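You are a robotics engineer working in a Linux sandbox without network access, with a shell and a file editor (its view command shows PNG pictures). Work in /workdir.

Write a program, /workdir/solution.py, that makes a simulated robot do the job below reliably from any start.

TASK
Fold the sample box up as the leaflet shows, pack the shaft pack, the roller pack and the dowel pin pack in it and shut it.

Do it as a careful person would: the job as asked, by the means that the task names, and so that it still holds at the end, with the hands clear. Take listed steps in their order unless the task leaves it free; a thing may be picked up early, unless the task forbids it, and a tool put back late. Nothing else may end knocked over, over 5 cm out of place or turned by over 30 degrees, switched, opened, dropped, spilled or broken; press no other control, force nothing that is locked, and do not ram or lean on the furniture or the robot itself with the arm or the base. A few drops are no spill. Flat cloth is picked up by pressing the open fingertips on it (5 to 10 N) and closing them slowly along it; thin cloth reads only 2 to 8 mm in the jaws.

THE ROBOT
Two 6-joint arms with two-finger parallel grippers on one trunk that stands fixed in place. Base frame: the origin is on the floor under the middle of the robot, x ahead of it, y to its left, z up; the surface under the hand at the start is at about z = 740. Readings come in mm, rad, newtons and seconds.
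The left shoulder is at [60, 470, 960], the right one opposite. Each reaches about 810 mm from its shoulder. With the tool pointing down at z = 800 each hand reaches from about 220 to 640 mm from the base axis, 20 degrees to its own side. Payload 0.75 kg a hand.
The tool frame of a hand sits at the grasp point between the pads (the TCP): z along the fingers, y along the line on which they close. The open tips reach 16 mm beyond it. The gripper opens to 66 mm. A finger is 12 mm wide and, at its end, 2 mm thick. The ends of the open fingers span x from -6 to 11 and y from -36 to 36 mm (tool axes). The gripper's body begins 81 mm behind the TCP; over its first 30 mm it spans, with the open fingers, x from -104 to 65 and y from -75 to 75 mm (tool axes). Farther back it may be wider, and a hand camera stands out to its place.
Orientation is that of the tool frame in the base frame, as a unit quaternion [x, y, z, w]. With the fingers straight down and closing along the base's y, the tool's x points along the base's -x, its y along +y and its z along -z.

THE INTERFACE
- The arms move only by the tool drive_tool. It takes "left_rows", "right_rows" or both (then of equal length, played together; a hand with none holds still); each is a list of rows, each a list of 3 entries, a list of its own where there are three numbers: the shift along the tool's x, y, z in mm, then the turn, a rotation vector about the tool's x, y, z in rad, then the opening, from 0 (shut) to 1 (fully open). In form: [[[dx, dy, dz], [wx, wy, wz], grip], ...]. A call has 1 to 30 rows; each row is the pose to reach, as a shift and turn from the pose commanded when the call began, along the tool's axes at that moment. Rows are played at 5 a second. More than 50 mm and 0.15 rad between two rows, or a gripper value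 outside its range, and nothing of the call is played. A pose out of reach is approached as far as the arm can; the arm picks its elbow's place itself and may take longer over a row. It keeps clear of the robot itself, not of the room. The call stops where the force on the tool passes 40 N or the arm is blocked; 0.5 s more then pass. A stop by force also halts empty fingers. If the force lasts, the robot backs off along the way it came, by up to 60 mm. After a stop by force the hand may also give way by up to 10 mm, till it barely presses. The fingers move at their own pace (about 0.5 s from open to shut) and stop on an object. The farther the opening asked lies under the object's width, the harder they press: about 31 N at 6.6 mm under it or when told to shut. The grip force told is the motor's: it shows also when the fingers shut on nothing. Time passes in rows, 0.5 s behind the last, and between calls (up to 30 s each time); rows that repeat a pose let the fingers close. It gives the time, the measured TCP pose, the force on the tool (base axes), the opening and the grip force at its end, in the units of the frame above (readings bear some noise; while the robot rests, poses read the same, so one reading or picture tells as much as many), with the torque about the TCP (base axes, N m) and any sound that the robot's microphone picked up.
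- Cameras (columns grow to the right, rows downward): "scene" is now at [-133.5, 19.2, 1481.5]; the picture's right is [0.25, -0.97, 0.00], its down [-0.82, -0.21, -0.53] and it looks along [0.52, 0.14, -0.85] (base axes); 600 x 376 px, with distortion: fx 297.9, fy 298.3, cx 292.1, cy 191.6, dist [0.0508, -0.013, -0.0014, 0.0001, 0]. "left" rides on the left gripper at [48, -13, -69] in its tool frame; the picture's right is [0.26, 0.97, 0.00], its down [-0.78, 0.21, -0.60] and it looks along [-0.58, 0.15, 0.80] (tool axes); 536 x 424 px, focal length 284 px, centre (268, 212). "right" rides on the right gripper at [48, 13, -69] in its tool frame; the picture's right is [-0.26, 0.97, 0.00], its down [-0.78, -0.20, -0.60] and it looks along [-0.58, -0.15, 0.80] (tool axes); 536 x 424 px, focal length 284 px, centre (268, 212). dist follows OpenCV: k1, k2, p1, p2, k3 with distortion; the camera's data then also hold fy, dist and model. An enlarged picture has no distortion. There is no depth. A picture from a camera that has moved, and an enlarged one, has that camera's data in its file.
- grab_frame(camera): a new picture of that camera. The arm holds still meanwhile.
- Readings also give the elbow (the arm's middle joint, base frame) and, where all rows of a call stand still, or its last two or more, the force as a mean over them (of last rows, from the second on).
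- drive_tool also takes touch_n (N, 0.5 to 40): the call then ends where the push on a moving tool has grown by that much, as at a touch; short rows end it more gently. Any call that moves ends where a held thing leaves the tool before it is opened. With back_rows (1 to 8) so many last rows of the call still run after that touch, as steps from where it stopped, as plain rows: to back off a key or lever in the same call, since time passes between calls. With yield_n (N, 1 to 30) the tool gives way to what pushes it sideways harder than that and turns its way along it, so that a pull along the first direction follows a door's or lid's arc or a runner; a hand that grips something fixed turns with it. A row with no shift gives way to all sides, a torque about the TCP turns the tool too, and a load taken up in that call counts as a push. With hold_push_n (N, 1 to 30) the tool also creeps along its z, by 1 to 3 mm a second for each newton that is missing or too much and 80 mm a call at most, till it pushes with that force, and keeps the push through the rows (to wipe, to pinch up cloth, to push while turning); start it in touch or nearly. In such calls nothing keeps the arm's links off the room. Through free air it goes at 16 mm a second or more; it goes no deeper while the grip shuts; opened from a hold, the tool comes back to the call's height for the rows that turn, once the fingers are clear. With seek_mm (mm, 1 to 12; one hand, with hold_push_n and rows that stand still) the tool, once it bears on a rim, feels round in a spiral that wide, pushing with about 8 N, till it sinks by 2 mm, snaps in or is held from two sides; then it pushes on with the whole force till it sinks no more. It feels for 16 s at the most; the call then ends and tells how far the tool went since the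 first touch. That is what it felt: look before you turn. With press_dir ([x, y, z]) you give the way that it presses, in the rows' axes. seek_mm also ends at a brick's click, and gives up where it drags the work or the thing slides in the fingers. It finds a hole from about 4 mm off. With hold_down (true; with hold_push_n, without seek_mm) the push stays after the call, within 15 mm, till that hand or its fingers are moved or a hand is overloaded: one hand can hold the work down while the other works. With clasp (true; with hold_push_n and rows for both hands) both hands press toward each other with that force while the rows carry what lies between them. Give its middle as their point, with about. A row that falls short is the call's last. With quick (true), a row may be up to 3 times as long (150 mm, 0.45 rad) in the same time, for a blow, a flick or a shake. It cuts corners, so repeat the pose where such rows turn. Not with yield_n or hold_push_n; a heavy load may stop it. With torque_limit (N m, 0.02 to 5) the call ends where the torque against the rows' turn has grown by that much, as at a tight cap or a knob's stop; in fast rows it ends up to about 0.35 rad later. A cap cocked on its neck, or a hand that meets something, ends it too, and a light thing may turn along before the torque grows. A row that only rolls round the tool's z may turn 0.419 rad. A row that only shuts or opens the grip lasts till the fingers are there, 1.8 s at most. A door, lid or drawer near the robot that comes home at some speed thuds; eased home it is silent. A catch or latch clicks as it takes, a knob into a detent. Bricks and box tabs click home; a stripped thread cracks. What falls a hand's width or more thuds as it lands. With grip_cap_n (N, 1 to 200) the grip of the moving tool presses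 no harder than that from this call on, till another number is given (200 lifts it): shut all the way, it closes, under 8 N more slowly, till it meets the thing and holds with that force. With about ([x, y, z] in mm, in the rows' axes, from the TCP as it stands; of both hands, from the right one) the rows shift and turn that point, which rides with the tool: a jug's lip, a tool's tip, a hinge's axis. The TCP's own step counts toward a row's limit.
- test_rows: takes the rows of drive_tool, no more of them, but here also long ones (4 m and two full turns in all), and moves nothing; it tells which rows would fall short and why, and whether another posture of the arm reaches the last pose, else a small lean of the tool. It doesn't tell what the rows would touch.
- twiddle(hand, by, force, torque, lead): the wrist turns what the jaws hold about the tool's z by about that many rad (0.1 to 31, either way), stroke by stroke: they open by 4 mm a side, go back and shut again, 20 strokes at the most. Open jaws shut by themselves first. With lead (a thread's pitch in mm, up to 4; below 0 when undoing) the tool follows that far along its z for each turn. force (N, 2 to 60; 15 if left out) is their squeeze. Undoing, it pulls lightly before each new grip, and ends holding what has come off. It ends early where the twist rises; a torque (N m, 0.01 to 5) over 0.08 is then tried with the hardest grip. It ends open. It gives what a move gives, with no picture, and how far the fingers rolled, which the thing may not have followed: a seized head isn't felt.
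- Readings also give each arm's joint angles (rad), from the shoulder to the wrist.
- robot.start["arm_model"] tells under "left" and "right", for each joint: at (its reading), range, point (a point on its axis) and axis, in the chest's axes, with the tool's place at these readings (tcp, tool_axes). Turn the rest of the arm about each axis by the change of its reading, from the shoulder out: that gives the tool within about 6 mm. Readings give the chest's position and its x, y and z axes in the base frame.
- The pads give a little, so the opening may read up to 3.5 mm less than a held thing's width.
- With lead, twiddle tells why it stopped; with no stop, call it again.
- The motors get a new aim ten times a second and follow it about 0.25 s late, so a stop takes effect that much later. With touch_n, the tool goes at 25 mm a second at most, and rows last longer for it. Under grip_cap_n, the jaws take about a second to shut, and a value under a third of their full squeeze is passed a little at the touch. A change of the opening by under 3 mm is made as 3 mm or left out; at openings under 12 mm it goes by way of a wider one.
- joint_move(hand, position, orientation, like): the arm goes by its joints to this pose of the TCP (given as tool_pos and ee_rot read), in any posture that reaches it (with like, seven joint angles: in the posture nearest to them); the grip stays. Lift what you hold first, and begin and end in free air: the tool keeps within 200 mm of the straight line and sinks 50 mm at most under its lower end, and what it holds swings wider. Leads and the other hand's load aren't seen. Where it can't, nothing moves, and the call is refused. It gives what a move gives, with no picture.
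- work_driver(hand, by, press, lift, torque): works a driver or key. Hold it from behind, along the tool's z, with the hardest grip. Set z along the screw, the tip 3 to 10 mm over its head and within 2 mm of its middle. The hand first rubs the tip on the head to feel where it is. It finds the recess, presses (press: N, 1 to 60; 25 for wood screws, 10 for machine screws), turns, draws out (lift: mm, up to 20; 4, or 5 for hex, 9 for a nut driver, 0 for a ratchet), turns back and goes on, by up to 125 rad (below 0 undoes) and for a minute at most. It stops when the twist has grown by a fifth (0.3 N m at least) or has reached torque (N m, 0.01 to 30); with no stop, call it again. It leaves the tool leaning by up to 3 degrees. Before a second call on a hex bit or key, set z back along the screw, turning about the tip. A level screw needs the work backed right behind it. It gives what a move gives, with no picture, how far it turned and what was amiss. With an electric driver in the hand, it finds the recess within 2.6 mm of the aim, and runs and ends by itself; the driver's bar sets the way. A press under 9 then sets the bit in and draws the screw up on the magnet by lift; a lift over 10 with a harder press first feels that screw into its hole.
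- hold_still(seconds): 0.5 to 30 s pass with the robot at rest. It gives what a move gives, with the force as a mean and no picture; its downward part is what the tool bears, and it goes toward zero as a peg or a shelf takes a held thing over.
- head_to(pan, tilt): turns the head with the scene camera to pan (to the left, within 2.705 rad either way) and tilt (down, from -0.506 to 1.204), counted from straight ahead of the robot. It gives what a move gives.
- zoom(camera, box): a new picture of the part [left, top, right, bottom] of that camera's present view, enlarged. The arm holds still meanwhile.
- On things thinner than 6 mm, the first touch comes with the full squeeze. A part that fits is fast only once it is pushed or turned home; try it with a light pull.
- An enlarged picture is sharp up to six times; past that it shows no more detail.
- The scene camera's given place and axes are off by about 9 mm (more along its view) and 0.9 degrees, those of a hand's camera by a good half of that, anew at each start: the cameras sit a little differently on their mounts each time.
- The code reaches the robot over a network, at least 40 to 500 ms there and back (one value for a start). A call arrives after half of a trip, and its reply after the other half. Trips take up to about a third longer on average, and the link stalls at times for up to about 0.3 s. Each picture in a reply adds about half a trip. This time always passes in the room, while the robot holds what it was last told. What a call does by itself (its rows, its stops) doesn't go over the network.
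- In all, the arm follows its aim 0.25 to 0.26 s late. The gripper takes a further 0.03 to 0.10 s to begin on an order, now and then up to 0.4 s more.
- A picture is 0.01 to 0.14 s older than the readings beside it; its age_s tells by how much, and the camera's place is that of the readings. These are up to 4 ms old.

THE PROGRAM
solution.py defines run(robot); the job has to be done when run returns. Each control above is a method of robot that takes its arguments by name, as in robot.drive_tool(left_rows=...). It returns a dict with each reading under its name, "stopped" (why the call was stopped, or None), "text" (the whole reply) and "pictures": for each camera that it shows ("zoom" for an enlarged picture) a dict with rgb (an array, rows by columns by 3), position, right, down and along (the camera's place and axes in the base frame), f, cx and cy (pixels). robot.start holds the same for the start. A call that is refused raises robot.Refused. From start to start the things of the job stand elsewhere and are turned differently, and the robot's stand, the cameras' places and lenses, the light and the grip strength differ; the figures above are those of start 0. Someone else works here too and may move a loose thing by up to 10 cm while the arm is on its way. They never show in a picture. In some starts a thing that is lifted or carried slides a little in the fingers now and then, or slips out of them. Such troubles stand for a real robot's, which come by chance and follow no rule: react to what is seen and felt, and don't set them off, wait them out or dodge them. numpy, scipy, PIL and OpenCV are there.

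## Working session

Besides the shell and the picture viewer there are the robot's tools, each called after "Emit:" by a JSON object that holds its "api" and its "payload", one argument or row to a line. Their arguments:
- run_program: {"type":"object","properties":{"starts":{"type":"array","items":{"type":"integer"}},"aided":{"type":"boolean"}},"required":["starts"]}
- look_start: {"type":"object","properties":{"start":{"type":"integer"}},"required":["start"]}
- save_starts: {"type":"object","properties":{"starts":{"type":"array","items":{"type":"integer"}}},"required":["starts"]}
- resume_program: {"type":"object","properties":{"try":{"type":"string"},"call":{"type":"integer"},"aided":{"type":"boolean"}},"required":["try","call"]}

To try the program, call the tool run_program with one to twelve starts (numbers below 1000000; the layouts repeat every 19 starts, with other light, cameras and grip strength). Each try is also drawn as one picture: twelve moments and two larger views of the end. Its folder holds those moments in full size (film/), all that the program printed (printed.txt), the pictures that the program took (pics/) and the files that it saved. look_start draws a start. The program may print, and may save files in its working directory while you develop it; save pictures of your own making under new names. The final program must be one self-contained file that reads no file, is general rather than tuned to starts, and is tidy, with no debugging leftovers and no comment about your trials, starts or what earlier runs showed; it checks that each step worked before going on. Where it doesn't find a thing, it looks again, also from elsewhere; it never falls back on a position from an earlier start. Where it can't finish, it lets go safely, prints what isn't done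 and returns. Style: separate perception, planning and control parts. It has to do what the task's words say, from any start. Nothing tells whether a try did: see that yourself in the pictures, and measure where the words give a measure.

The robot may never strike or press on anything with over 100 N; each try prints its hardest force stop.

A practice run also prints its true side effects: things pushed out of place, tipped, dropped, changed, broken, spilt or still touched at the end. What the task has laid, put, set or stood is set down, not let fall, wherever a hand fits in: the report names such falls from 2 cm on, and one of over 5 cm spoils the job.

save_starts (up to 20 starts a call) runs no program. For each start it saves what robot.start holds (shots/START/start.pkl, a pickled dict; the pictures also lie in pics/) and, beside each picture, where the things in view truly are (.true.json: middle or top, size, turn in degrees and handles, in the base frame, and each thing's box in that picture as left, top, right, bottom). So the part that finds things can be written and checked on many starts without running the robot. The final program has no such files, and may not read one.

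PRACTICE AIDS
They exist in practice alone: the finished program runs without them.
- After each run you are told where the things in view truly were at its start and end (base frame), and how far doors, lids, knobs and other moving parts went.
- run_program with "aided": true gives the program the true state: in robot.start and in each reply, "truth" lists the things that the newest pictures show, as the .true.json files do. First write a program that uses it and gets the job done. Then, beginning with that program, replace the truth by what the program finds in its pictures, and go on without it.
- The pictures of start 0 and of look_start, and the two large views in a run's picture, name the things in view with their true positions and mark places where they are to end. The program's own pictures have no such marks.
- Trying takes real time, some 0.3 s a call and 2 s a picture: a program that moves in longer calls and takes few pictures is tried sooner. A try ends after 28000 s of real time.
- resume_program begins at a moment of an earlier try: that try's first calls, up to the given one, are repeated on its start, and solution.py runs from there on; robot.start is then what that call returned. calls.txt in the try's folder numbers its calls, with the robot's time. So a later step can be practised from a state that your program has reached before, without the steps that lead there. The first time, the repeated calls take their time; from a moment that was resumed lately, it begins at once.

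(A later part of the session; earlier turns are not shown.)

Emit:
{"api": "run_program", "payload": {
  "starts": [65,66,67,68,69,70,71,72,73,74,75,76]
}}

```text
start 65: the program ran to its end; ended at 864 s after 581 calls; force stops 5, the hardest at 46 N; side effects: none; picture: runs/070_start65/film.png
truly, at the start (base frame, mm): sample box middle [452.0, 286.0, 741.0], turned 2.0 degrees; shaft pack middle [360.0, 72.0, 752.0], turned 2.0 degrees; sample box inside top [452.0, 288.0, 743.0], turned 2.0 degrees; roller pack middle [487.0, -61.0, 754.0], turned -93.0 degrees; dowel pin pack middle [596.0, -116.0, 750.0], turned -76.0 degrees; sample box back wall middle [449.0, 394.0, 741.0], turned to -0.0 degrees (shut 90.0, open 0.0); sample box left side middle [329.0, 282.0, 741.0], turned to 0.0 degrees (shut 90.0, open 0.0); sample box left back ear middle [326.0, 390.0, 741.0], turned to 0.0 degrees (shut 90.0, open 0.0); sample box right side middle [575.0, 290.0, 741.0], turned to 0.0 degrees (shut 90.0, open 0.0); sample box right back ear middle [572.0, 397.0, 741.0], turned to 0.0 degrees (shut 90.0, open 0.0); sample box lid middle [446.0, 497.0, 741.0], turned to 0.0 degrees (shut 90.0, open 0.0); sample box front wall middle [455.0, 178.0, 741.0], turned to -0.0 degrees (shut 90.0, open 0.0); sample box inner wall middle [457.0, 119.0, 741.0], turned to -0.0 degrees (shut 90.0, open 0.0); sample box left lid wing middle [333.0, 497.0, 741.0], turned to 0.0 degrees (shut 90.0, open 0.0); sample box left front ear middle [332.0, 175.0, 741.0], turned to -0.0 degrees (shut 90.0, open 0.0); sample box wall top middle [456.0, 148.0, 741.0], turned to -0.0 degrees (shut 90.0, open 0.0)
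truly, at the end (base frame, mm): sample box middle [390.0, -75.0, 741.0], turned -3.0 degrees; shaft pack middle [393.0, -30.0, 755.0], turned -4.0 degrees
truly, parts that move: sample box back wall turns from 90 (shut) to 0 (open) degrees: -0 at the start, -0.2 to 90.5 on the way, 87.7 at the end; sample box left side turns from 90 (shut) to 0 (open) degrees: 0 at the start, 0 to 159.5 on the way, 89.5 at the end; sample box left back ear turns from 90 (shut) to 0 (open) degrees: 0 at the start, -71.5 to 160.8 on the way, 90 at the end; sample box right side turns from 90 (shut) to 0 (open) degrees: 0 at the start, 0 to 161.4 on the way, 89.5 at the end; sample box right back ear turns from 90 (shut) to 0 (open) degrees: 0 at the start, -73.6 to 160.3 on the way, 90 at the end; sample box lid turns from 90 (shut) to 0 (open) degrees: 0 at the start, -2.3 to 92.9 on the way, 92.9 at the end; sample box front wall turns from 90 (shut) to 0 (open) degrees: -0 at the start, -0.1 to 90.6 on the way, 89.5 at the end; sample box inner wall turns from 90 (shut) to 0 (open) degrees: -0 at the start, -0 to 154.9 on the way, 96.6 at the end
The box is folded, packed and shut.

start 66: the program ran to its end; ended at 961 s after 585 calls; force stops 1, the hardest at 40 N; side effects: none; picture: runs/070_start66/film.png
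truly, at the start (base frame, mm): sample box middle [449.0, 279.0, 741.0], turned 33.0 degrees; shaft pack middle [280.0, -40.0, 752.0], turned 128.0 degrees; sample box inside top [449.0, 280.0, 743.0], turned 33.0 degrees; roller pack middle [406.0, -105.0, 754.0], turned 97.0 degrees; dowel pin pack middle [515.0, -56.0, 750.0], turned -139.0 degrees; sample box left side middle [346.0, 211.0, 741.0], turned to 0.0 degrees (shut 90.0, open 0.0); sample box left back ear middle [288.0, 301.0, 741.0], turned to 0.0 degrees (shut 90.0, open 0.0); sample box left front ear middle [405.0, 121.0, 741.0], turned to -0.0 degrees (shut 90.0, open 0.0); sample box back wall middle [390.0, 369.0, 741.0], turned to -0.0 degrees (shut 90.0, open 0.0); sample box front wall middle [509.0, 188.0, 741.0], turned to -0.0 degrees (shut 90.0, open 0.0); sample box wall top middle [525.0, 163.0, 741.0], turned to -0.0 degrees (shut 90.0, open 0.0); sample box inner wall middle [541.0, 138.0, 741.0], turned to -0.0 degrees (shut 90.0, open 0.0); sample box left lid wing middle [238.0, 397.0, 741.0], turned to 0.0 degrees (shut 90.0, open 0.0); sample box lid middle [334.0, 455.0, 741.0], turned to 0.0 degrees (shut 90.0, open 0.0); sample box right side middle [553.0, 346.0, 741.0], turned to 0.0 degrees (shut 90.0, open 0.0); sample box right back ear middle [494.0, 436.0, 741.0], turned to 0.0 degrees (shut 90.0, open 0.0)
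truly, at the end (base frame, mm): sample box middle [389.0, -71.0, 741.0], turned -1.0 degrees; shaft pack middle [387.0, -25.0, 755.0], turned 0.0 degrees
truly, parts that move: sample box left side turns from 90 (shut) to 0 (open) degrees: 0 at the start, 0 to 161.1 on the way, 89.5 at the end; sample box left back ear turns from 90 (shut) to 0 (open) degrees: 0 at the start, -72.8 to 159.7 on the way, 90 at the end; sample box left front ear turns from 90 (shut) to 0 (open) degrees: -0 at the start, -78.3 to 160.6 on the way, 89.6 at the end; sample box back wall turns from 90 (shut) to 0 (open) degrees: -0 at the start, -0 to 90.5 on the way, 90.3 at the end; sample box front wall turns from 90 (shut) to 0 (open) degrees: -0 at the start, -0.1 to 90.5 on the way, 89.5 at the end; sample box wall top turns from 90 (shut) to 0 (open) degrees: -0 at the start, -0.3 to 87.9 on the way, 85.2 at the end; sample box inner wall turns from 90 (shut) to 0 (open) degrees: -0 at the start, -0 to 154.8 on the way, 94 at the end; sample box left lid wing turns from 90 (shut) to 0 (open) degrees: 0 at the start, 0 to 170.3 on the way, 94.5 at the end
The box is folded, packed and shut.

start 67: the program ran to its end; ended at 1017 s after 542 calls; force stops 1, the hardest at 40 N; side effects: none; picture: runs/070_start67/film.png
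truly, at the start (base frame, mm): sample box middle [347.0, 102.0, 741.0], turned -10.0 degrees; shaft pack middle [576.0, -216.0, 752.0], turned 97.0 degrees; sample box inside top [348.0, 104.0, 743.0], turned -10.0 degrees; roller pack middle [481.0, -209.0, 754.0], turned 160.0 degrees; dowel pin pack middle [258.0, -245.0, 750.0], turned -124.0 degrees; sample box left side middle [226.0, 124.0, 741.0], turned to 0.0 degrees (shut 90.0, open 0.0); sample box left front ear middle [207.0, 18.0, 741.0], turned to -0.0 degrees (shut 90.0, open 0.0); sample box front wall middle [328.0, -4.0, 741.0], turned to -0.0 degrees (shut 90.0, open 0.0); sample box wall top middle [323.0, -34.0, 741.0], turned to -0.0 degrees (shut 90.0, open 0.0); sample box left back ear middle [245.0, 229.0, 741.0], turned to 0.0 degrees (shut 90.0, open 0.0); sample box inner wall middle [318.0, -63.0, 741.0], turned to -0.0 degrees (shut 90.0, open 0.0); sample box back wall middle [366.0, 209.0, 741.0], turned to -0.0 degrees (shut 90.0, open 0.0); sample box right side middle [469.0, 81.0, 741.0], turned to 0.0 degrees (shut 90.0, open 0.0); sample box right front ear middle [450.0, -25.0, 741.0], turned to -0.0 degrees (shut 90.0, open 0.0); sample box right back ear middle [487.0, 187.0, 741.0], turned to 0.0 degrees (shut 90.0, open 0.0); sample box left lid wing middle [274.0, 333.0, 741.0], turned to 0.0 degrees (shut 90.0, open 0.0)
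truly, at the end (base frame, mm): sample box middle [431.0, -93.0, 741.0], turned 7.0 degrees; dowel pin pack middle [463.0, -103.0, 753.0], turned -83.0 degrees
truly, parts that move: sample box left side turns from 90 (shut) to 0 (open) degrees: 0 at the start, 0 to 161 on the way, 89.5 at the end; sample box left front ear turns from 90 (shut) to 0 (open) degrees: -0 at the start, -78.3 to 161.9 on the way, 89.6 at the end; sample box front wall turns from 90 (shut) to 0 (open) degrees: -0 at the start, -0.1 to 90.6 on the way, 89.5 at the end; sample box wall top turns from 90 (shut) to 0 (open) degrees: -0 at the start, -0.3 to 88.6 on the way, 84 at the end; sample box left back ear turns from 90 (shut) to 0 (open) degrees: 0 at the start, -73.7 to 159.3 on the way, 90 at the end; sample box inner wall turns from 90 (shut) to 0 (open) degrees: -0 at the start, -0 to 154.9 on the way, 95.2 at the end; sample box back wall turns from 90 (shut) to 0 (open) degrees: -0 at the start, -0.1 to 90.5 on the way, 89.7 at the end; sample box right side turns from 90 (shut) to 0 (open) degrees: 0 at the start, 0 to 160.4 on the way, 89.5 at the end
The box is folded, packed and shut.

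start 68: the program ran to its end; ended at 945 s after 544 calls; force stops 2, the hardest at 44 N; side effects: none; picture: runs/070_start68/film.png
truly, at the start (base frame, mm): sample box middle [406.0, 254.0, 741.0], turned 14.0 degrees; shaft pack middle [493.0, -35.0, 752.0], turned 7.0 degrees; sample box inside top [406.0, 256.0, 743.0], turned 14.0 degrees; roller pack middle [362.0, -108.0, 754.0], turned 89.0 degrees; dowel pin pack middle [549.0, -201.0, 750.0], turned 108.0 degrees; sample box left side middle [287.0, 225.0, 741.0], turned to 0.0 degrees (shut 90.0, open 0.0); sample box front wall middle [432.0, 149.0, 741.0], turned to -0.0 degrees (shut 90.0, open 0.0); sample box left front ear middle [313.0, 120.0, 741.0], turned to -0.0 degrees (shut 90.0, open 0.0); sample box wall top middle [440.0, 120.0, 741.0], turned to -0.0 degrees (shut 90.0, open 0.0); sample box inner wall middle [447.0, 92.0, 741.0], turned to -0.0 degrees (shut 90.0, open 0.0); sample box back wall middle [380.0, 359.0, 741.0], turned to -0.0 degrees (shut 90.0, open 0.0); sample box left back ear middle [261.0, 329.0, 741.0], turned to 0.0 degrees (shut 90.0, open 0.0); sample box right side middle [526.0, 284.0, 741.0], turned to 0.0 degrees (shut 90.0, open 0.0); sample box right front ear middle [552.0, 179.0, 741.0], turned to -0.0 degrees (shut 90.0, open 0.0); sample box right back ear middle [500.0, 388.0, 741.0], turned to 0.0 degrees (shut 90.0, open 0.0); sample box lid middle [356.0, 459.0, 741.0], turned to 0.0 degrees (shut 90.0, open 0.0)
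truly, at the end (base frame, mm): sample box middle [393.0, -78.0, 741.0], turned -2.0 degrees
truly, parts that move: sample box left side turns from 90 (shut) to 0 (open) degrees: 0 at the start, 0 to 154.5 on the way, 89.5 at the end; sample box front wall turns from 90 (shut) to 0 (open) degrees: -0 at the start, -0.1 to 90.5 on the way, 89.5 at the end; sample box left front ear turns from 90 (shut) to 0 (open) degrees: -0 at the start, -58.3 to 159.7 on the way, 89.6 at the end; sample box wall top turns from 90 (shut) to 0 (open) degrees: -0 at the start, -0.3 to 87.9 on the way, 85.2 at the end; sample box inner wall turns from 90 (shut) to 0 (open) degrees: -0 at the start, -0 to 154.8 on the way, 94 at the end; sample box back wall turns from 90 (shut) to 0 (open) degrees: -0 at the start, -0.1 to 90.5 on the way, 87.6 at the end; sample box left back ear turns from 90 (shut) to 0 (open) degrees: 0 at the start, -58.3 to 161.5 on the way, 90 at the end; sample box right side turns from 90 (shut) to 0 (open) degrees: 0 at the start, 0 to 160.3 on the way, 89.5 at the end
The box is folded, packed and shut.

start 69: the program ran to its end; ended at 902 s after 584 calls; force stops 1, the hardest at 40 N; side effects: none; picture: runs/070_start69/film.png
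truly, at the start (base frame, mm): sample box middle [347.0, 155.0, 741.0], turned -19.0 degrees; shaft pack middle [289.0, -106.0, 752.0], turned 24.0 degrees; sample box inside top [348.0, 157.0, 743.0], turned -19.0 degrees; roller pack middle [338.0, -238.0, 754.0], turned 174.0 degrees; dowel pin pack middle [514.0, -202.0, 750.0], turned 32.0 degrees; sample box inner wall middle [294.0, -4.0, 741.0], turned to -0.0 degrees (shut 90.0, open 0.0); sample box left side middle [231.0, 194.0, 741.0], turned to 0.0 degrees (shut 90.0, open 0.0); sample box front wall middle [313.0, 53.0, 741.0], turned to -0.0 degrees (shut 90.0, open 0.0); sample box back wall middle [382.0, 258.0, 741.0], turned to -0.0 degrees (shut 90.0, open 0.0); sample box wall top middle [303.0, 24.0, 741.0], turned to -0.0 degrees (shut 90.0, open 0.0); sample box right front ear middle [430.0, 14.0, 741.0], turned to -0.0 degrees (shut 90.0, open 0.0); sample box right side middle [464.0, 116.0, 741.0], turned to 0.0 degrees (shut 90.0, open 0.0); sample box left back ear middle [265.0, 296.0, 741.0], turned to 0.0 degrees (shut 90.0, open 0.0); sample box right back ear middle [498.0, 218.0, 741.0], turned to 0.0 degrees (shut 90.0, open 0.0); sample box lid middle [415.0, 355.0, 741.0], turned to 0.0 degrees (shut 90.0, open 0.0); sample box left lid wing middle [309.0, 394.0, 741.0], turned to 0.0 degrees (shut 90.0, open 0.0)
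truly, at the end (base frame, mm): sample box middle [404.0, -85.0, 741.0], turned 0.0 degrees
truly, parts that move: sample box inner wall turns from 90 (shut) to 0 (open) degrees: -0 at the start, -0 to 154.9 on the way, 97.6 at the end; sample box left side turns from 90 (shut) to 0 (open) degrees: 0 at the start, 0 to 161 on the way, 89.5 at the end; sample box front wall turns from 90 (shut) to 0 (open) degrees: -0 at the start, -0.1 to 90.5 on the way, 89.5 at the end; sample box back wall turns from 90 (shut) to 0 (open) degrees: -0 at the start, -0.2 to 90.5 on the way, 90.3 at the end; sample box wall top turns from 90 (shut) to 0 (open) degrees: -0 at the start, -0.2 to 84.4 on the way, 81.6 at the end; sample box right front ear turns from 90 (shut) to 0 (open) degrees: -0 at the start, -75.3 to 159.2 on the way, 89.6 at the end; sample box right side turns from 90 (shut) to 0 (open) degrees: 0 at the start, 0 to 160.2 on the way, 89.5 at the end; sample box left back ear turns from 90 (shut) to 0 (open) degrees: 0 at the start, -73.9 to 161.1 on the way, 90 at the end
The box is folded, packed and shut.

start 70: the program ran to its end; ended at 998 s after 577 calls; force stops 3, the hardest at 45 N; side effects: none; picture: runs/070_start70/film.png
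truly, at the start (base frame, mm): sample box middle [348.0, 208.0, 741.0], turned -8.0 degrees; shaft pack middle [524.0, -1.0, 752.0], turned 161.0 degrees; sample box inside top [348.0, 210.0, 743.0], turned -8.0 degrees; roller pack middle [302.0, -178.0, 754.0], turned -113.0 degrees; dowel pin pack middle [271.0, -68.0, 750.0], turned -140.0 degrees; sample box front wall middle [334.0, 101.0, 741.0], turned to -0.0 degrees (shut 90.0, open 0.0); sample box right side middle [470.0, 192.0, 741.0], turned to 0.0 degrees (shut 90.0, open 0.0); sample box back wall middle [363.0, 315.0, 741.0], turned to -0.0 degrees (shut 90.0, open 0.0); sample box wall top middle [330.0, 71.0, 741.0], turned to -0.0 degrees (shut 90.0, open 0.0); sample box right front ear middle [456.0, 85.0, 741.0], turned to -0.0 degrees (shut 90.0, open 0.0); sample box left side middle [226.0, 224.0, 741.0], turned to 0.0 degrees (shut 90.0, open 0.0); sample box right back ear middle [485.0, 298.0, 741.0], turned to 0.0 degrees (shut 90.0, open 0.0); sample box inner wall middle [326.0, 42.0, 741.0], turned to -0.0 degrees (shut 90.0, open 0.0); sample box left front ear middle [212.0, 118.0, 741.0], turned to -0.0 degrees (shut 90.0, open 0.0); sample box left back ear middle [241.0, 331.0, 741.0], turned to 0.0 degrees (shut 90.0, open 0.0); sample box lid middle [376.0, 417.0, 741.0], turned to 0.0 degrees (shut 90.0, open 0.0)
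truly, at the end (base frame, mm): sample box middle [398.0, -83.0, 741.0], turned -2.0 degrees; shaft pack middle [401.0, -37.0, 755.0], turned 178.0 degrees
truly, parts that move: sample box front wall turns from 90 (shut) to 0 (open) degrees: -0 at the start, -0.1 to 90.5 on the way, 89.5 at the end; sample box right side turns from 90 (shut) to 0 (open) degrees: 0 at the start, 0 to 160.5 on the way, 89.5 at the end; sample box back wall turns from 90 (shut) to 0 (open) degrees: -0 at the start, -0.1 to 90.5 on the way, 87.7 at the end; sample box wall top turns from 90 (shut) to 0 (open) degrees: -0 at the start, -0.4 to 87.7 on the way, 84.8 at the end; sample box right front ear turns from 90 (shut) to 0 (open) degrees: -0 at the start, -76 to 162.6 on the way, 89.6 at the end; sample box left side turns from 90 (shut) to 0 (open) degrees: 0 at the start, 0 to 154.4 on the way, 89.5 at the end; sample box right back ear turns from 90 (shut) to 0 (open) degrees: 0 at the start, -73.2 to 159.5 on the way, 90 at the end; sample box inner wall turns from 90 (shut) to 0 (open) degrees: -0 at the start, -0 to 154.8 on the way, 94.4 at the end
The box is folded, packed and shut.

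start 71: the program ran to its end; ended at 851 s after 551 calls; force stops 3, the hardest at 41 N; side effects: none; picture: runs/070_start71/film.png
truly, at the start (base frame, mm): sample box middle [381.0, 134.0, 741.0], turned 1.0 degrees; shaft pack middle [302.0, -165.0, 752.0], turned -91.0 degrees; sample box inside top [381.0, 136.0, 743.0], turned 1.0 degrees; roller pack middle [577.0, -126.0, 754.0], turned -45.0 degrees; dowel pin pack middle [434.0, -125.0, 750.0], turned -151.0 degrees; sample box back wall middle [380.0, 243.0, 741.0], turned to -0.0 degrees (shut 90.0, open 0.0); sample box inner wall middle [383.0, -33.0, 741.0], turned to -0.0 degrees (shut 90.0, open 0.0); sample box right back ear middle [503.0, 243.0, 741.0], turned to 0.0 degrees (shut 90.0, open 0.0); sample box wall top middle [382.0, -4.0, 741.0], turned to -0.0 degrees (shut 90.0, open 0.0); sample box right side middle [504.0, 136.0, 741.0], turned to 0.0 degrees (shut 90.0, open 0.0); sample box lid middle [379.0, 346.0, 741.0], turned to 0.0 degrees (shut 90.0, open 0.0); sample box front wall middle [382.0, 26.0, 741.0], turned to -0.0 degrees (shut 90.0, open 0.0); sample box left back ear middle [257.0, 241.0, 741.0], turned to 0.0 degrees (shut 90.0, open 0.0); sample box left front ear middle [259.0, 26.0, 741.0], turned to -0.0 degrees (shut 90.0, open 0.0); sample box right lid wing middle [491.0, 350.0, 741.0], turned to 0.0 degrees (shut 90.0, open 0.0); sample box left side middle [258.0, 133.0, 741.0], turned to 0.0 degrees (shut 90.0, open 0.0)
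truly, at the end (base frame, mm): sample box middle [409.0, -84.0, 741.0], turned -1.0 degrees; shaft pack middle [410.0, -38.0, 755.0], turned 178.0 degrees; sample box inside top [409.0, -82.0, 743.0], turned -1.0 degrees
truly, parts that move: sample box back wall turns from 90 (shut) to 0 (open) degrees: -0 at the start, -0.2 to 90.5 on the way, 90.3 at the end; sample box inner wall turns from 90 (shut) to 0 (open) degrees: -0 at the start, -0 to 154.9 on the way, 93.8 at the end; sample box right back ear turns from 90 (shut) to 0 (open) degrees: 0 at the start, -72.9 to 159.6 on the way, 90 at the end; sample box wall top turns from 90 (shut) to 0 (open) degrees: -0 at the start, -0.4 to 88.2 on the way, 85.4 at the end; sample box right side turns from 90 (shut) to 0 (open) degrees: 0 at the start, 0 to 161 on the way, 89.5 at the end; sample box lid turns from 90 (shut) to 0 (open) degrees: 0 at the start, -2.1 to 92.2 on the way, 92.2 at the end; sample box front wall turns from 90 (shut) to 0 (open) degrees: -0 at the start, -0.1 to 90.5 on the way, 89.5 at the end; sample box left back ear turns from 90 (shut) to 0 (open) degrees: 0 at the start, -65 to 163.3 on the way, 90 at the end
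The box is folded, packed and shut.

start 72: the program ran to its end; ended at 930 s after 543 calls; force stops 2, the hardest at 42 N; side effects: none; picture: runs/070_start72/film.png
truly, at the start (base frame, mm): sample box middle [407.0, 132.0, 741.0], turned 33.0 degrees; shaft pack middle [382.0, -106.0, 752.0], turned -26.0 degrees; sample box inside top [406.0, 133.0, 743.0], turned 33.0 degrees; roller pack middle [418.0, -284.0, 754.0], turned 133.0 degrees; dowel pin pack middle [551.0, -136.0, 750.0], turned -80.0 degrees; sample box left front ear middle [363.0, -26.0, 741.0], turned to -0.0 degrees (shut 90.0, open 0.0); sample box left side middle [304.0, 64.0, 741.0], turned to 0.0 degrees (shut 90.0, open 0.0); sample box left back ear middle [246.0, 155.0, 741.0], turned to 0.0 degrees (shut 90.0, open 0.0); sample box back wall middle [348.0, 222.0, 741.0], turned to -0.0 degrees (shut 90.0, open 0.0); sample box front wall middle [466.0, 41.0, 741.0], turned to -0.0 degrees (shut 90.0, open 0.0); sample box inner wall middle [499.0, -9.0, 741.0], turned to -0.0 degrees (shut 90.0, open 0.0); sample box wall top middle [483.0, 16.0, 741.0], turned to -0.0 degrees (shut 90.0, open 0.0); sample box left lid wing middle [196.0, 250.0, 741.0], turned to 0.0 degrees (shut 90.0, open 0.0); sample box right side middle [511.0, 199.0, 741.0], turned to 0.0 degrees (shut 90.0, open 0.0); sample box lid middle [292.0, 309.0, 741.0], turned to 0.0 degrees (shut 90.0, open 0.0); sample box right back ear middle [452.0, 289.0, 741.0], turned to 0.0 degrees (shut 90.0, open 0.0)
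truly, at the end (base frame, mm): sample box middle [382.0, -68.0, 741.0], turned -3.0 degrees; dowel pin pack middle [410.0, -85.0, 753.0], turned -93.0 degrees
truly, parts that move: sample box left front ear turns from 90 (shut) to 0 (open) degrees: -0 at the start, -65.8 to 165.4 on the way, 89.6 at the end; sample box left side turns from 90 (shut) to 0 (open) degrees: 0 at the start, 0 to 156.6 on the way, 89.5 at the end; sample box left back ear turns from 90 (shut) to 0 (open) degrees: 0 at the start, -65.8 to 159.9 on the way, 90 at the end; sample box back wall turns from 90 (shut) to 0 (open) degrees: -0 at the start, -0 to 90.5 on the way, 87.6 at the end; sample box front wall turns from 90 (shut) to 0 (open) degrees: -0 at the start, -0.1 to 90.5 on the way, 89.5 at the end; sample box inner wall turns from 90 (shut) to 0 (open) degrees: -0 at the start, -0 to 154.8 on the way, 96.3 at the end; sample box wall top turns from 90 (shut) to 0 (open) degrees: -0 at the start, -0.3 to 85.1 on the way, 82.9 at the end; sample box left lid wing turns from 90 (shut) to 0 (open) degrees: 0 at the start, 0 to 170.2 on the way, 91.6 at the end
The box is folded, packed and shut.

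start 73: the program ran to its end; ended at 865 s after 572 calls; force stops 2, the hardest at 43 N; side effects: none; picture: runs/070_start73/film.png
truly, at the start (base frame, mm): sample box middle [407.0, 305.0, 741.0], turned -22.0 degrees; shaft pack middle [502.0, -29.0, 752.0], turned 148.0 degrees; sample box inside top [408.0, 306.0, 743.0], turned -22.0 degrees; roller pack middle [329.0, -159.0, 754.0], turned 69.0 degrees; dowel pin pack middle [286.0, -16.0, 750.0], turned -122.0 degrees; sample box back wall middle [448.0, 405.0, 741.0], turned to -0.0 degrees (shut 90.0, open 0.0); sample box right back ear middle [562.0, 358.0, 741.0], turned to 0.0 degrees (shut 90.0, open 0.0); sample box right side middle [521.0, 258.0, 741.0], turned to 0.0 degrees (shut 90.0, open 0.0); sample box lid middle [487.0, 500.0, 741.0], turned to 0.0 degrees (shut 90.0, open 0.0); leaflet middle [699.0, 314.0, 873.0], turned -105.0 degrees; sample box left back ear middle [334.0, 451.0, 741.0], turned to 0.0 degrees (shut 90.0, open 0.0); sample box right lid wing middle [592.0, 461.0, 741.0], turned to 0.0 degrees (shut 90.0, open 0.0); sample box left side middle [293.0, 351.0, 741.0], turned to 0.0 degrees (shut 90.0, open 0.0); sample box front wall middle [366.0, 204.0, 741.0], turned to -0.0 degrees (shut 90.0, open 0.0); sample box left lid wing middle [384.0, 546.0, 741.0], turned to 0.0 degrees (shut 90.0, open 0.0); sample box right front ear middle [480.0, 159.0, 741.0], turned to -0.0 degrees (shut 90.0, open 0.0)
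truly, at the end (base frame, mm): sample box middle [403.0, -76.0, 741.0], turned 5.0 degrees; roller pack middle [369.0, -93.0, 757.0], turned 96.0 degrees
truly, parts that move: sample box back wall turns from 90 (shut) to 0 (open) degrees: -0 at the start, -0 to 90.5 on the way, 87.6 at the end; sample box right back ear turns from 90 (shut) to 0 (open) degrees: 0 at the start, -73.7 to 160.8 on the way, 90 at the end; sample box right side turns from 90 (shut) to 0 (open) degrees: 0 at the start, 0 to 160.5 on the way, 89.5 at the end; sample box lid turns from 90 (shut) to 0 (open) degrees: 0 at the start, -2 to 92.1 on the way, 92.1 at the end; sample box left back ear turns from 90 (shut) to 0 (open) degrees: 0 at the start, -65.8 to 160.3 on the way, 90 at the end; sample box right lid wing turns from 90 (shut) to 0 (open) degrees: 0 at the start, 0 to 172 on the way, 96.2 at the end; sample box left side turns from 90 (shut) to 0 (open) degrees: 0 at the start, 0 to 156.6 on the way, 89.5 at the end; sample box front wall turns from 90 (shut) to 0 (open) degrees: -0 at the start, -0.1 to 90.5 on the way, 89.5 at the end
The box is folded, packed and shut.

start 74: the program ran to its end; ended at 880 s after 565 calls; force stops 1, the hardest at 40 N; side effects: none; picture: runs/070_start74/film.png
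truly, at the start (base frame, mm): sample box middle [293.0, 161.0, 741.0], turned -2.0 degrees; shaft pack middle [357.0, -91.0, 752.0], turned -2.0 degrees; sample box inside top [293.0, 163.0, 743.0], turned -2.0 degrees; roller pack middle [471.0, -175.0, 754.0], turned -77.0 degrees; dowel pin pack middle [371.0, -287.0, 750.0], turned 67.0 degrees; sample box inner wall middle [288.0, -6.0, 741.0], turned to -0.0 degrees (shut 90.0, open 0.0); sample box front wall middle [290.0, 53.0, 741.0], turned to -0.0 degrees (shut 90.0, open 0.0); sample box wall top middle [289.0, 23.0, 741.0], turned to -0.0 degrees (shut 90.0, open 0.0); sample box left side middle [170.0, 165.0, 741.0], turned to 0.0 degrees (shut 90.0, open 0.0); sample box right front ear middle [413.0, 50.0, 741.0], turned to -0.0 degrees (shut 90.0, open 0.0); sample box right side middle [416.0, 158.0, 741.0], turned to 0.0 degrees (shut 90.0, open 0.0); sample box back wall middle [296.0, 270.0, 741.0], turned to -0.0 degrees (shut 90.0, open 0.0); sample box left back ear middle [173.0, 272.0, 741.0], turned to 0.0 degrees (shut 90.0, open 0.0); sample box right back ear middle [419.0, 265.0, 741.0], turned to 0.0 degrees (shut 90.0, open 0.0); sample box lid middle [299.0, 372.0, 741.0], turned to 0.0 degrees (shut 90.0, open 0.0); sample box left lid wing middle [186.0, 379.0, 741.0], turned to 0.0 degrees (shut 90.0, open 0.0)
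truly, at the end (base frame, mm): sample box middle [398.0, -74.0, 741.0], turned -4.0 degrees
truly, parts that move: sample box inner wall turns from 90 (shut) to 0 (open) degrees: -0 at the start, -0 to 154.9 on the way, 95.6 at the end; sample box front wall turns from 90 (shut) to 0 (open) degrees: -0 at the start, -0.1 to 90.6 on the way, 89.5 at the end; sample box wall top turns from 90 (shut) to 0 (open) degrees: -0 at the start, -0.4 to 86.2 on the way, 83.6 at the end; sample box left side turns from 90 (shut) to 0 (open) degrees: 0 at the start, 0 to 160.8 on the way, 89.5 at the end; sample box right front ear turns from 90 (shut) to 0 (open) degrees: -0 at the start, -76.3 to 159.5 on the way, 89.6 at the end; sample box right side turns from 90 (shut) to 0 (open) degrees: 0 at the start, 0 to 160.6 on the way, 89.5 at the end; sample box back wall turns from 90 (shut) to 0 (open) degrees: -0 at the start, -0.8 to 90.5 on the way, 90.3 at the end; sample box left back ear turns from 90 (shut) to 0 (open) degrees: 0 at the start, -72.4 to 161 on the way, 90 at the end
The box is folded, packed and shut.

start 75: the program ran to its end; ended at 1034 s after 563 calls; force stops 1, the hardest at 40 N; side effects: none; picture: runs/070_start75/film.png
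truly, at the start (base frame, mm): sample box middle [320.0, 309.0, 741.0], turned 11.0 degrees; shaft pack middle [296.0, 48.0, 752.0], turned 21.0 degrees; sample box inside top [319.0, 311.0, 743.0], turned 11.0 degrees; roller pack middle [370.0, -101.0, 754.0], turned -104.0 degrees; dowel pin pack middle [457.0, 37.0, 750.0], turned 105.0 degrees; sample box right side middle [441.0, 332.0, 741.0], turned to 0.0 degrees (shut 90.0, open 0.0); sample box back wall middle [300.0, 415.0, 741.0], turned to -0.0 degrees (shut 90.0, open 0.0); sample box inner wall middle [350.0, 144.0, 741.0], turned to -0.0 degrees (shut 90.0, open 0.0); sample box right back ear middle [421.0, 437.0, 741.0], turned to 0.0 degrees (shut 90.0, open 0.0); sample box front wall middle [340.0, 203.0, 741.0], turned to -0.0 degrees (shut 90.0, open 0.0); sample box wall top middle [345.0, 173.0, 741.0], turned to -0.0 degrees (shut 90.0, open 0.0); sample box right front ear middle [460.0, 226.0, 741.0], turned to -0.0 degrees (shut 90.0, open 0.0); sample box left front ear middle [218.0, 181.0, 741.0], turned to -0.0 degrees (shut 90.0, open 0.0); sample box left side middle [199.0, 286.0, 741.0], turned to 0.0 degrees (shut 90.0, open 0.0); sample box lid middle [281.0, 517.0, 741.0], turned to 0.0 degrees (shut 90.0, open 0.0); sample box right lid wing middle [391.0, 541.0, 741.0], turned to 0.0 degrees (shut 90.0, open 0.0)
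truly, at the end (base frame, mm): sample box middle [385.0, -82.0, 741.0], turned -2.0 degrees; shaft pack middle [389.0, -36.0, 755.0], turned -2.0 degrees; dowel pin pack middle [415.0, -97.0, 753.0], turned 88.0 degrees; new wheel middle [480.0, -800.0, 756.0], turned -78.0 degrees
truly, parts that move: sample box right side turns from 90 (shut) to 0 (open) degrees: 0 at the start, 0 to 160.3 on the way, 89.5 at the end; sample box back wall turns from 90 (shut) to 0 (open) degrees: -0 at the start, -0.2 to 90.5 on the way, 87.7 at the end; sample box inner wall turns from 90 (shut) to 0 (open) degrees: -0 at the start, -0 to 154.8 on the way, 93.4 at the end; sample box right back ear turns from 90 (shut) to 0 (open) degrees: 0 at the start, -73.7 to 160.9 on the way, 90 at the end; sample box front wall turns from 90 (shut) to 0 (open) degrees: -0 at the start, -0.1 to 90.5 on the way, 89.5 at the end; sample box wall top turns from 90 (shut) to 0 (open) degrees: -0 at the start, -0.4 to 87.9 on the way, 85.8 at the end; sample box right front ear turns from 90 (shut) to 0 (open) degrees: -0 at the start, -75.5 to 160.1 on the way, 89.6 at the end; sample box left front ear turns from 90 (shut) to 0 (open) degrees: -0 at the start, -71.6 to 163.4 on the way, 89.6 at the end
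The box is folded, packed and shut.

start 76: the program ran to its end; ended at 937 s after 572 calls; force stops 2, the hardest at 42 N; side effects: none; picture: runs/070_start76/film.png
truly, at the start (base frame, mm): sample box middle [497.0, 177.0, 741.0], turned 21.0 degrees; shaft pack middle [328.0, -164.0, 752.0], turned -20.0 degrees; sample box inside top [497.0, 178.0, 743.0], turned 21.0 degrees; roller pack middle [263.0, -23.0, 754.0], turned -133.0 degrees; dowel pin pack middle [365.0, -27.0, 750.0], turned 38.0 degrees; sample box left side middle [382.0, 133.0, 741.0], turned to 0.0 degrees (shut 90.0, open 0.0); sample box left back ear middle [344.0, 234.0, 741.0], turned to 0.0 degrees (shut 90.0, open 0.0); sample box back wall middle [459.0, 278.0, 741.0], turned to -0.0 degrees (shut 90.0, open 0.0); sample box left lid wing middle [317.0, 338.0, 741.0], turned to 0.0 degrees (shut 90.0, open 0.0); sample box left front ear middle [420.0, 33.0, 741.0], turned to -0.0 degrees (shut 90.0, open 0.0); sample box lid middle [423.0, 375.0, 741.0], turned to 0.0 degrees (shut 90.0, open 0.0); sample box front wall middle [535.0, 75.0, 741.0], turned to -0.0 degrees (shut 90.0, open 0.0); sample box wall top middle [546.0, 47.0, 741.0], turned to -0.0 degrees (shut 90.0, open 0.0); sample box right back ear middle [575.0, 321.0, 741.0], turned to 0.0 degrees (shut 90.0, open 0.0); sample box right side middle [613.0, 220.0, 741.0], turned to 0.0 degrees (shut 90.0, open 0.0); sample box inner wall middle [556.0, 20.0, 741.0], turned to -0.0 degrees (shut 90.0, open 0.0)
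truly, at the end (base frame, mm): sample box middle [403.0, -81.0, 741.0], turned -2.0 degrees; shaft pack middle [405.0, -35.0, 755.0], turned -2.0 degrees
truly, parts that move: sample box left side turns from 90 (shut) to 0 (open) degrees: 0 at the start, 0 to 157.1 on the way, 89.6 at the end; sample box left back ear turns from 90 (shut) to 0 (open) degrees: 0 at the start, -68.6 to 159.4 on the way, 89.5 at the end; sample box back wall turns from 90 (shut) to 0 (open) degrees: -0 at the start, -0.3 to 90.5 on the way, 87.6 at the end; sample box left lid wing turns from 90 (shut) to 0 (open) degrees: 0 at the start, 0 to 170.9 on the way, 91.4 at the end; sample box left front ear turns from 90 (shut) to 0 (open) degrees: -0 at the start, -69 to 160.3 on the way, 89.6 at the end; sample box lid turns from 90 (shut) to 0 (open) degrees: 0 at the start, -2 to 92.2 on the way, 92.2 at the end; sample box front wall turns from 90 (shut) to 0 (open) degrees: -0 at the start, -0.1 to 90.6 on the way, 89.5 at the end; sample box wall top turns from 90 (shut) to 0 (open) degrees: -0 at the start, -0.3 to 88.2 on the way, 85.5 at the end
The box is folded, packed and shut.
```

```bash
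cd /workdir; ls runs/070_start65/film | tail -5; ls runs/070_start65/pics | grep png | tail -12; cat > chk.py <<'EOF'
"""chk.py RUN: montage of the packed tray and the shut box for each start of a run"""
import sys,glob,cv2,json,numpy as np,re
tiles=[]
for r in sorted(glob.glob(f'/workdir/runs/{sys.argv[1]}_*'),key=lambda r:int(r.split('start')[1])):
    P=sorted(glob.glob(r+'/pics/*.png'),key=lambda f:int(f.split('/')[-1].split('_')[0]))
    a=cv2.imread([p for p in P if p.endswith('right.png')][-1]); a=cv2.resize(a[20:340,70:470],(250,200),interpolation=cv2.INTER_AREA)
    f=cv2.imread(r+'/film.png')[600:1000,:640]
    hsv=cv2.cvtColor(f,cv2.COLOR_BGR2HSV)
    b=cv2.resize(f[110:250,270:435],(236,200),interpolation=cv2.INTER_CUBIC)
    t=np.hstack([a,b]); cv2.putText(t,r.split('start')[1],(4,20),0,0.7,(0,255,255),2); tiles.append(t)
while len(tiles)%3: tiles.append(tiles[0]*0)
cv2.imwrite('/workdir/m.png',np.vstack([np.hstack(tiles[i:i+3]) for i in range(0,len(tiles),3)]))
EOF
python3 chk.py 070
```

```text
07_398s.png
08_521s.png
09_644s.png
10_754s.png
11_864s.png
583_right.png
587_right.png
589_right.png
591_right.png
594_right.png
600_zoom.png
608_right.png
611_right.png
613_right.png
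620_zoom.png
635_zoom.png
636_zoom.png
```

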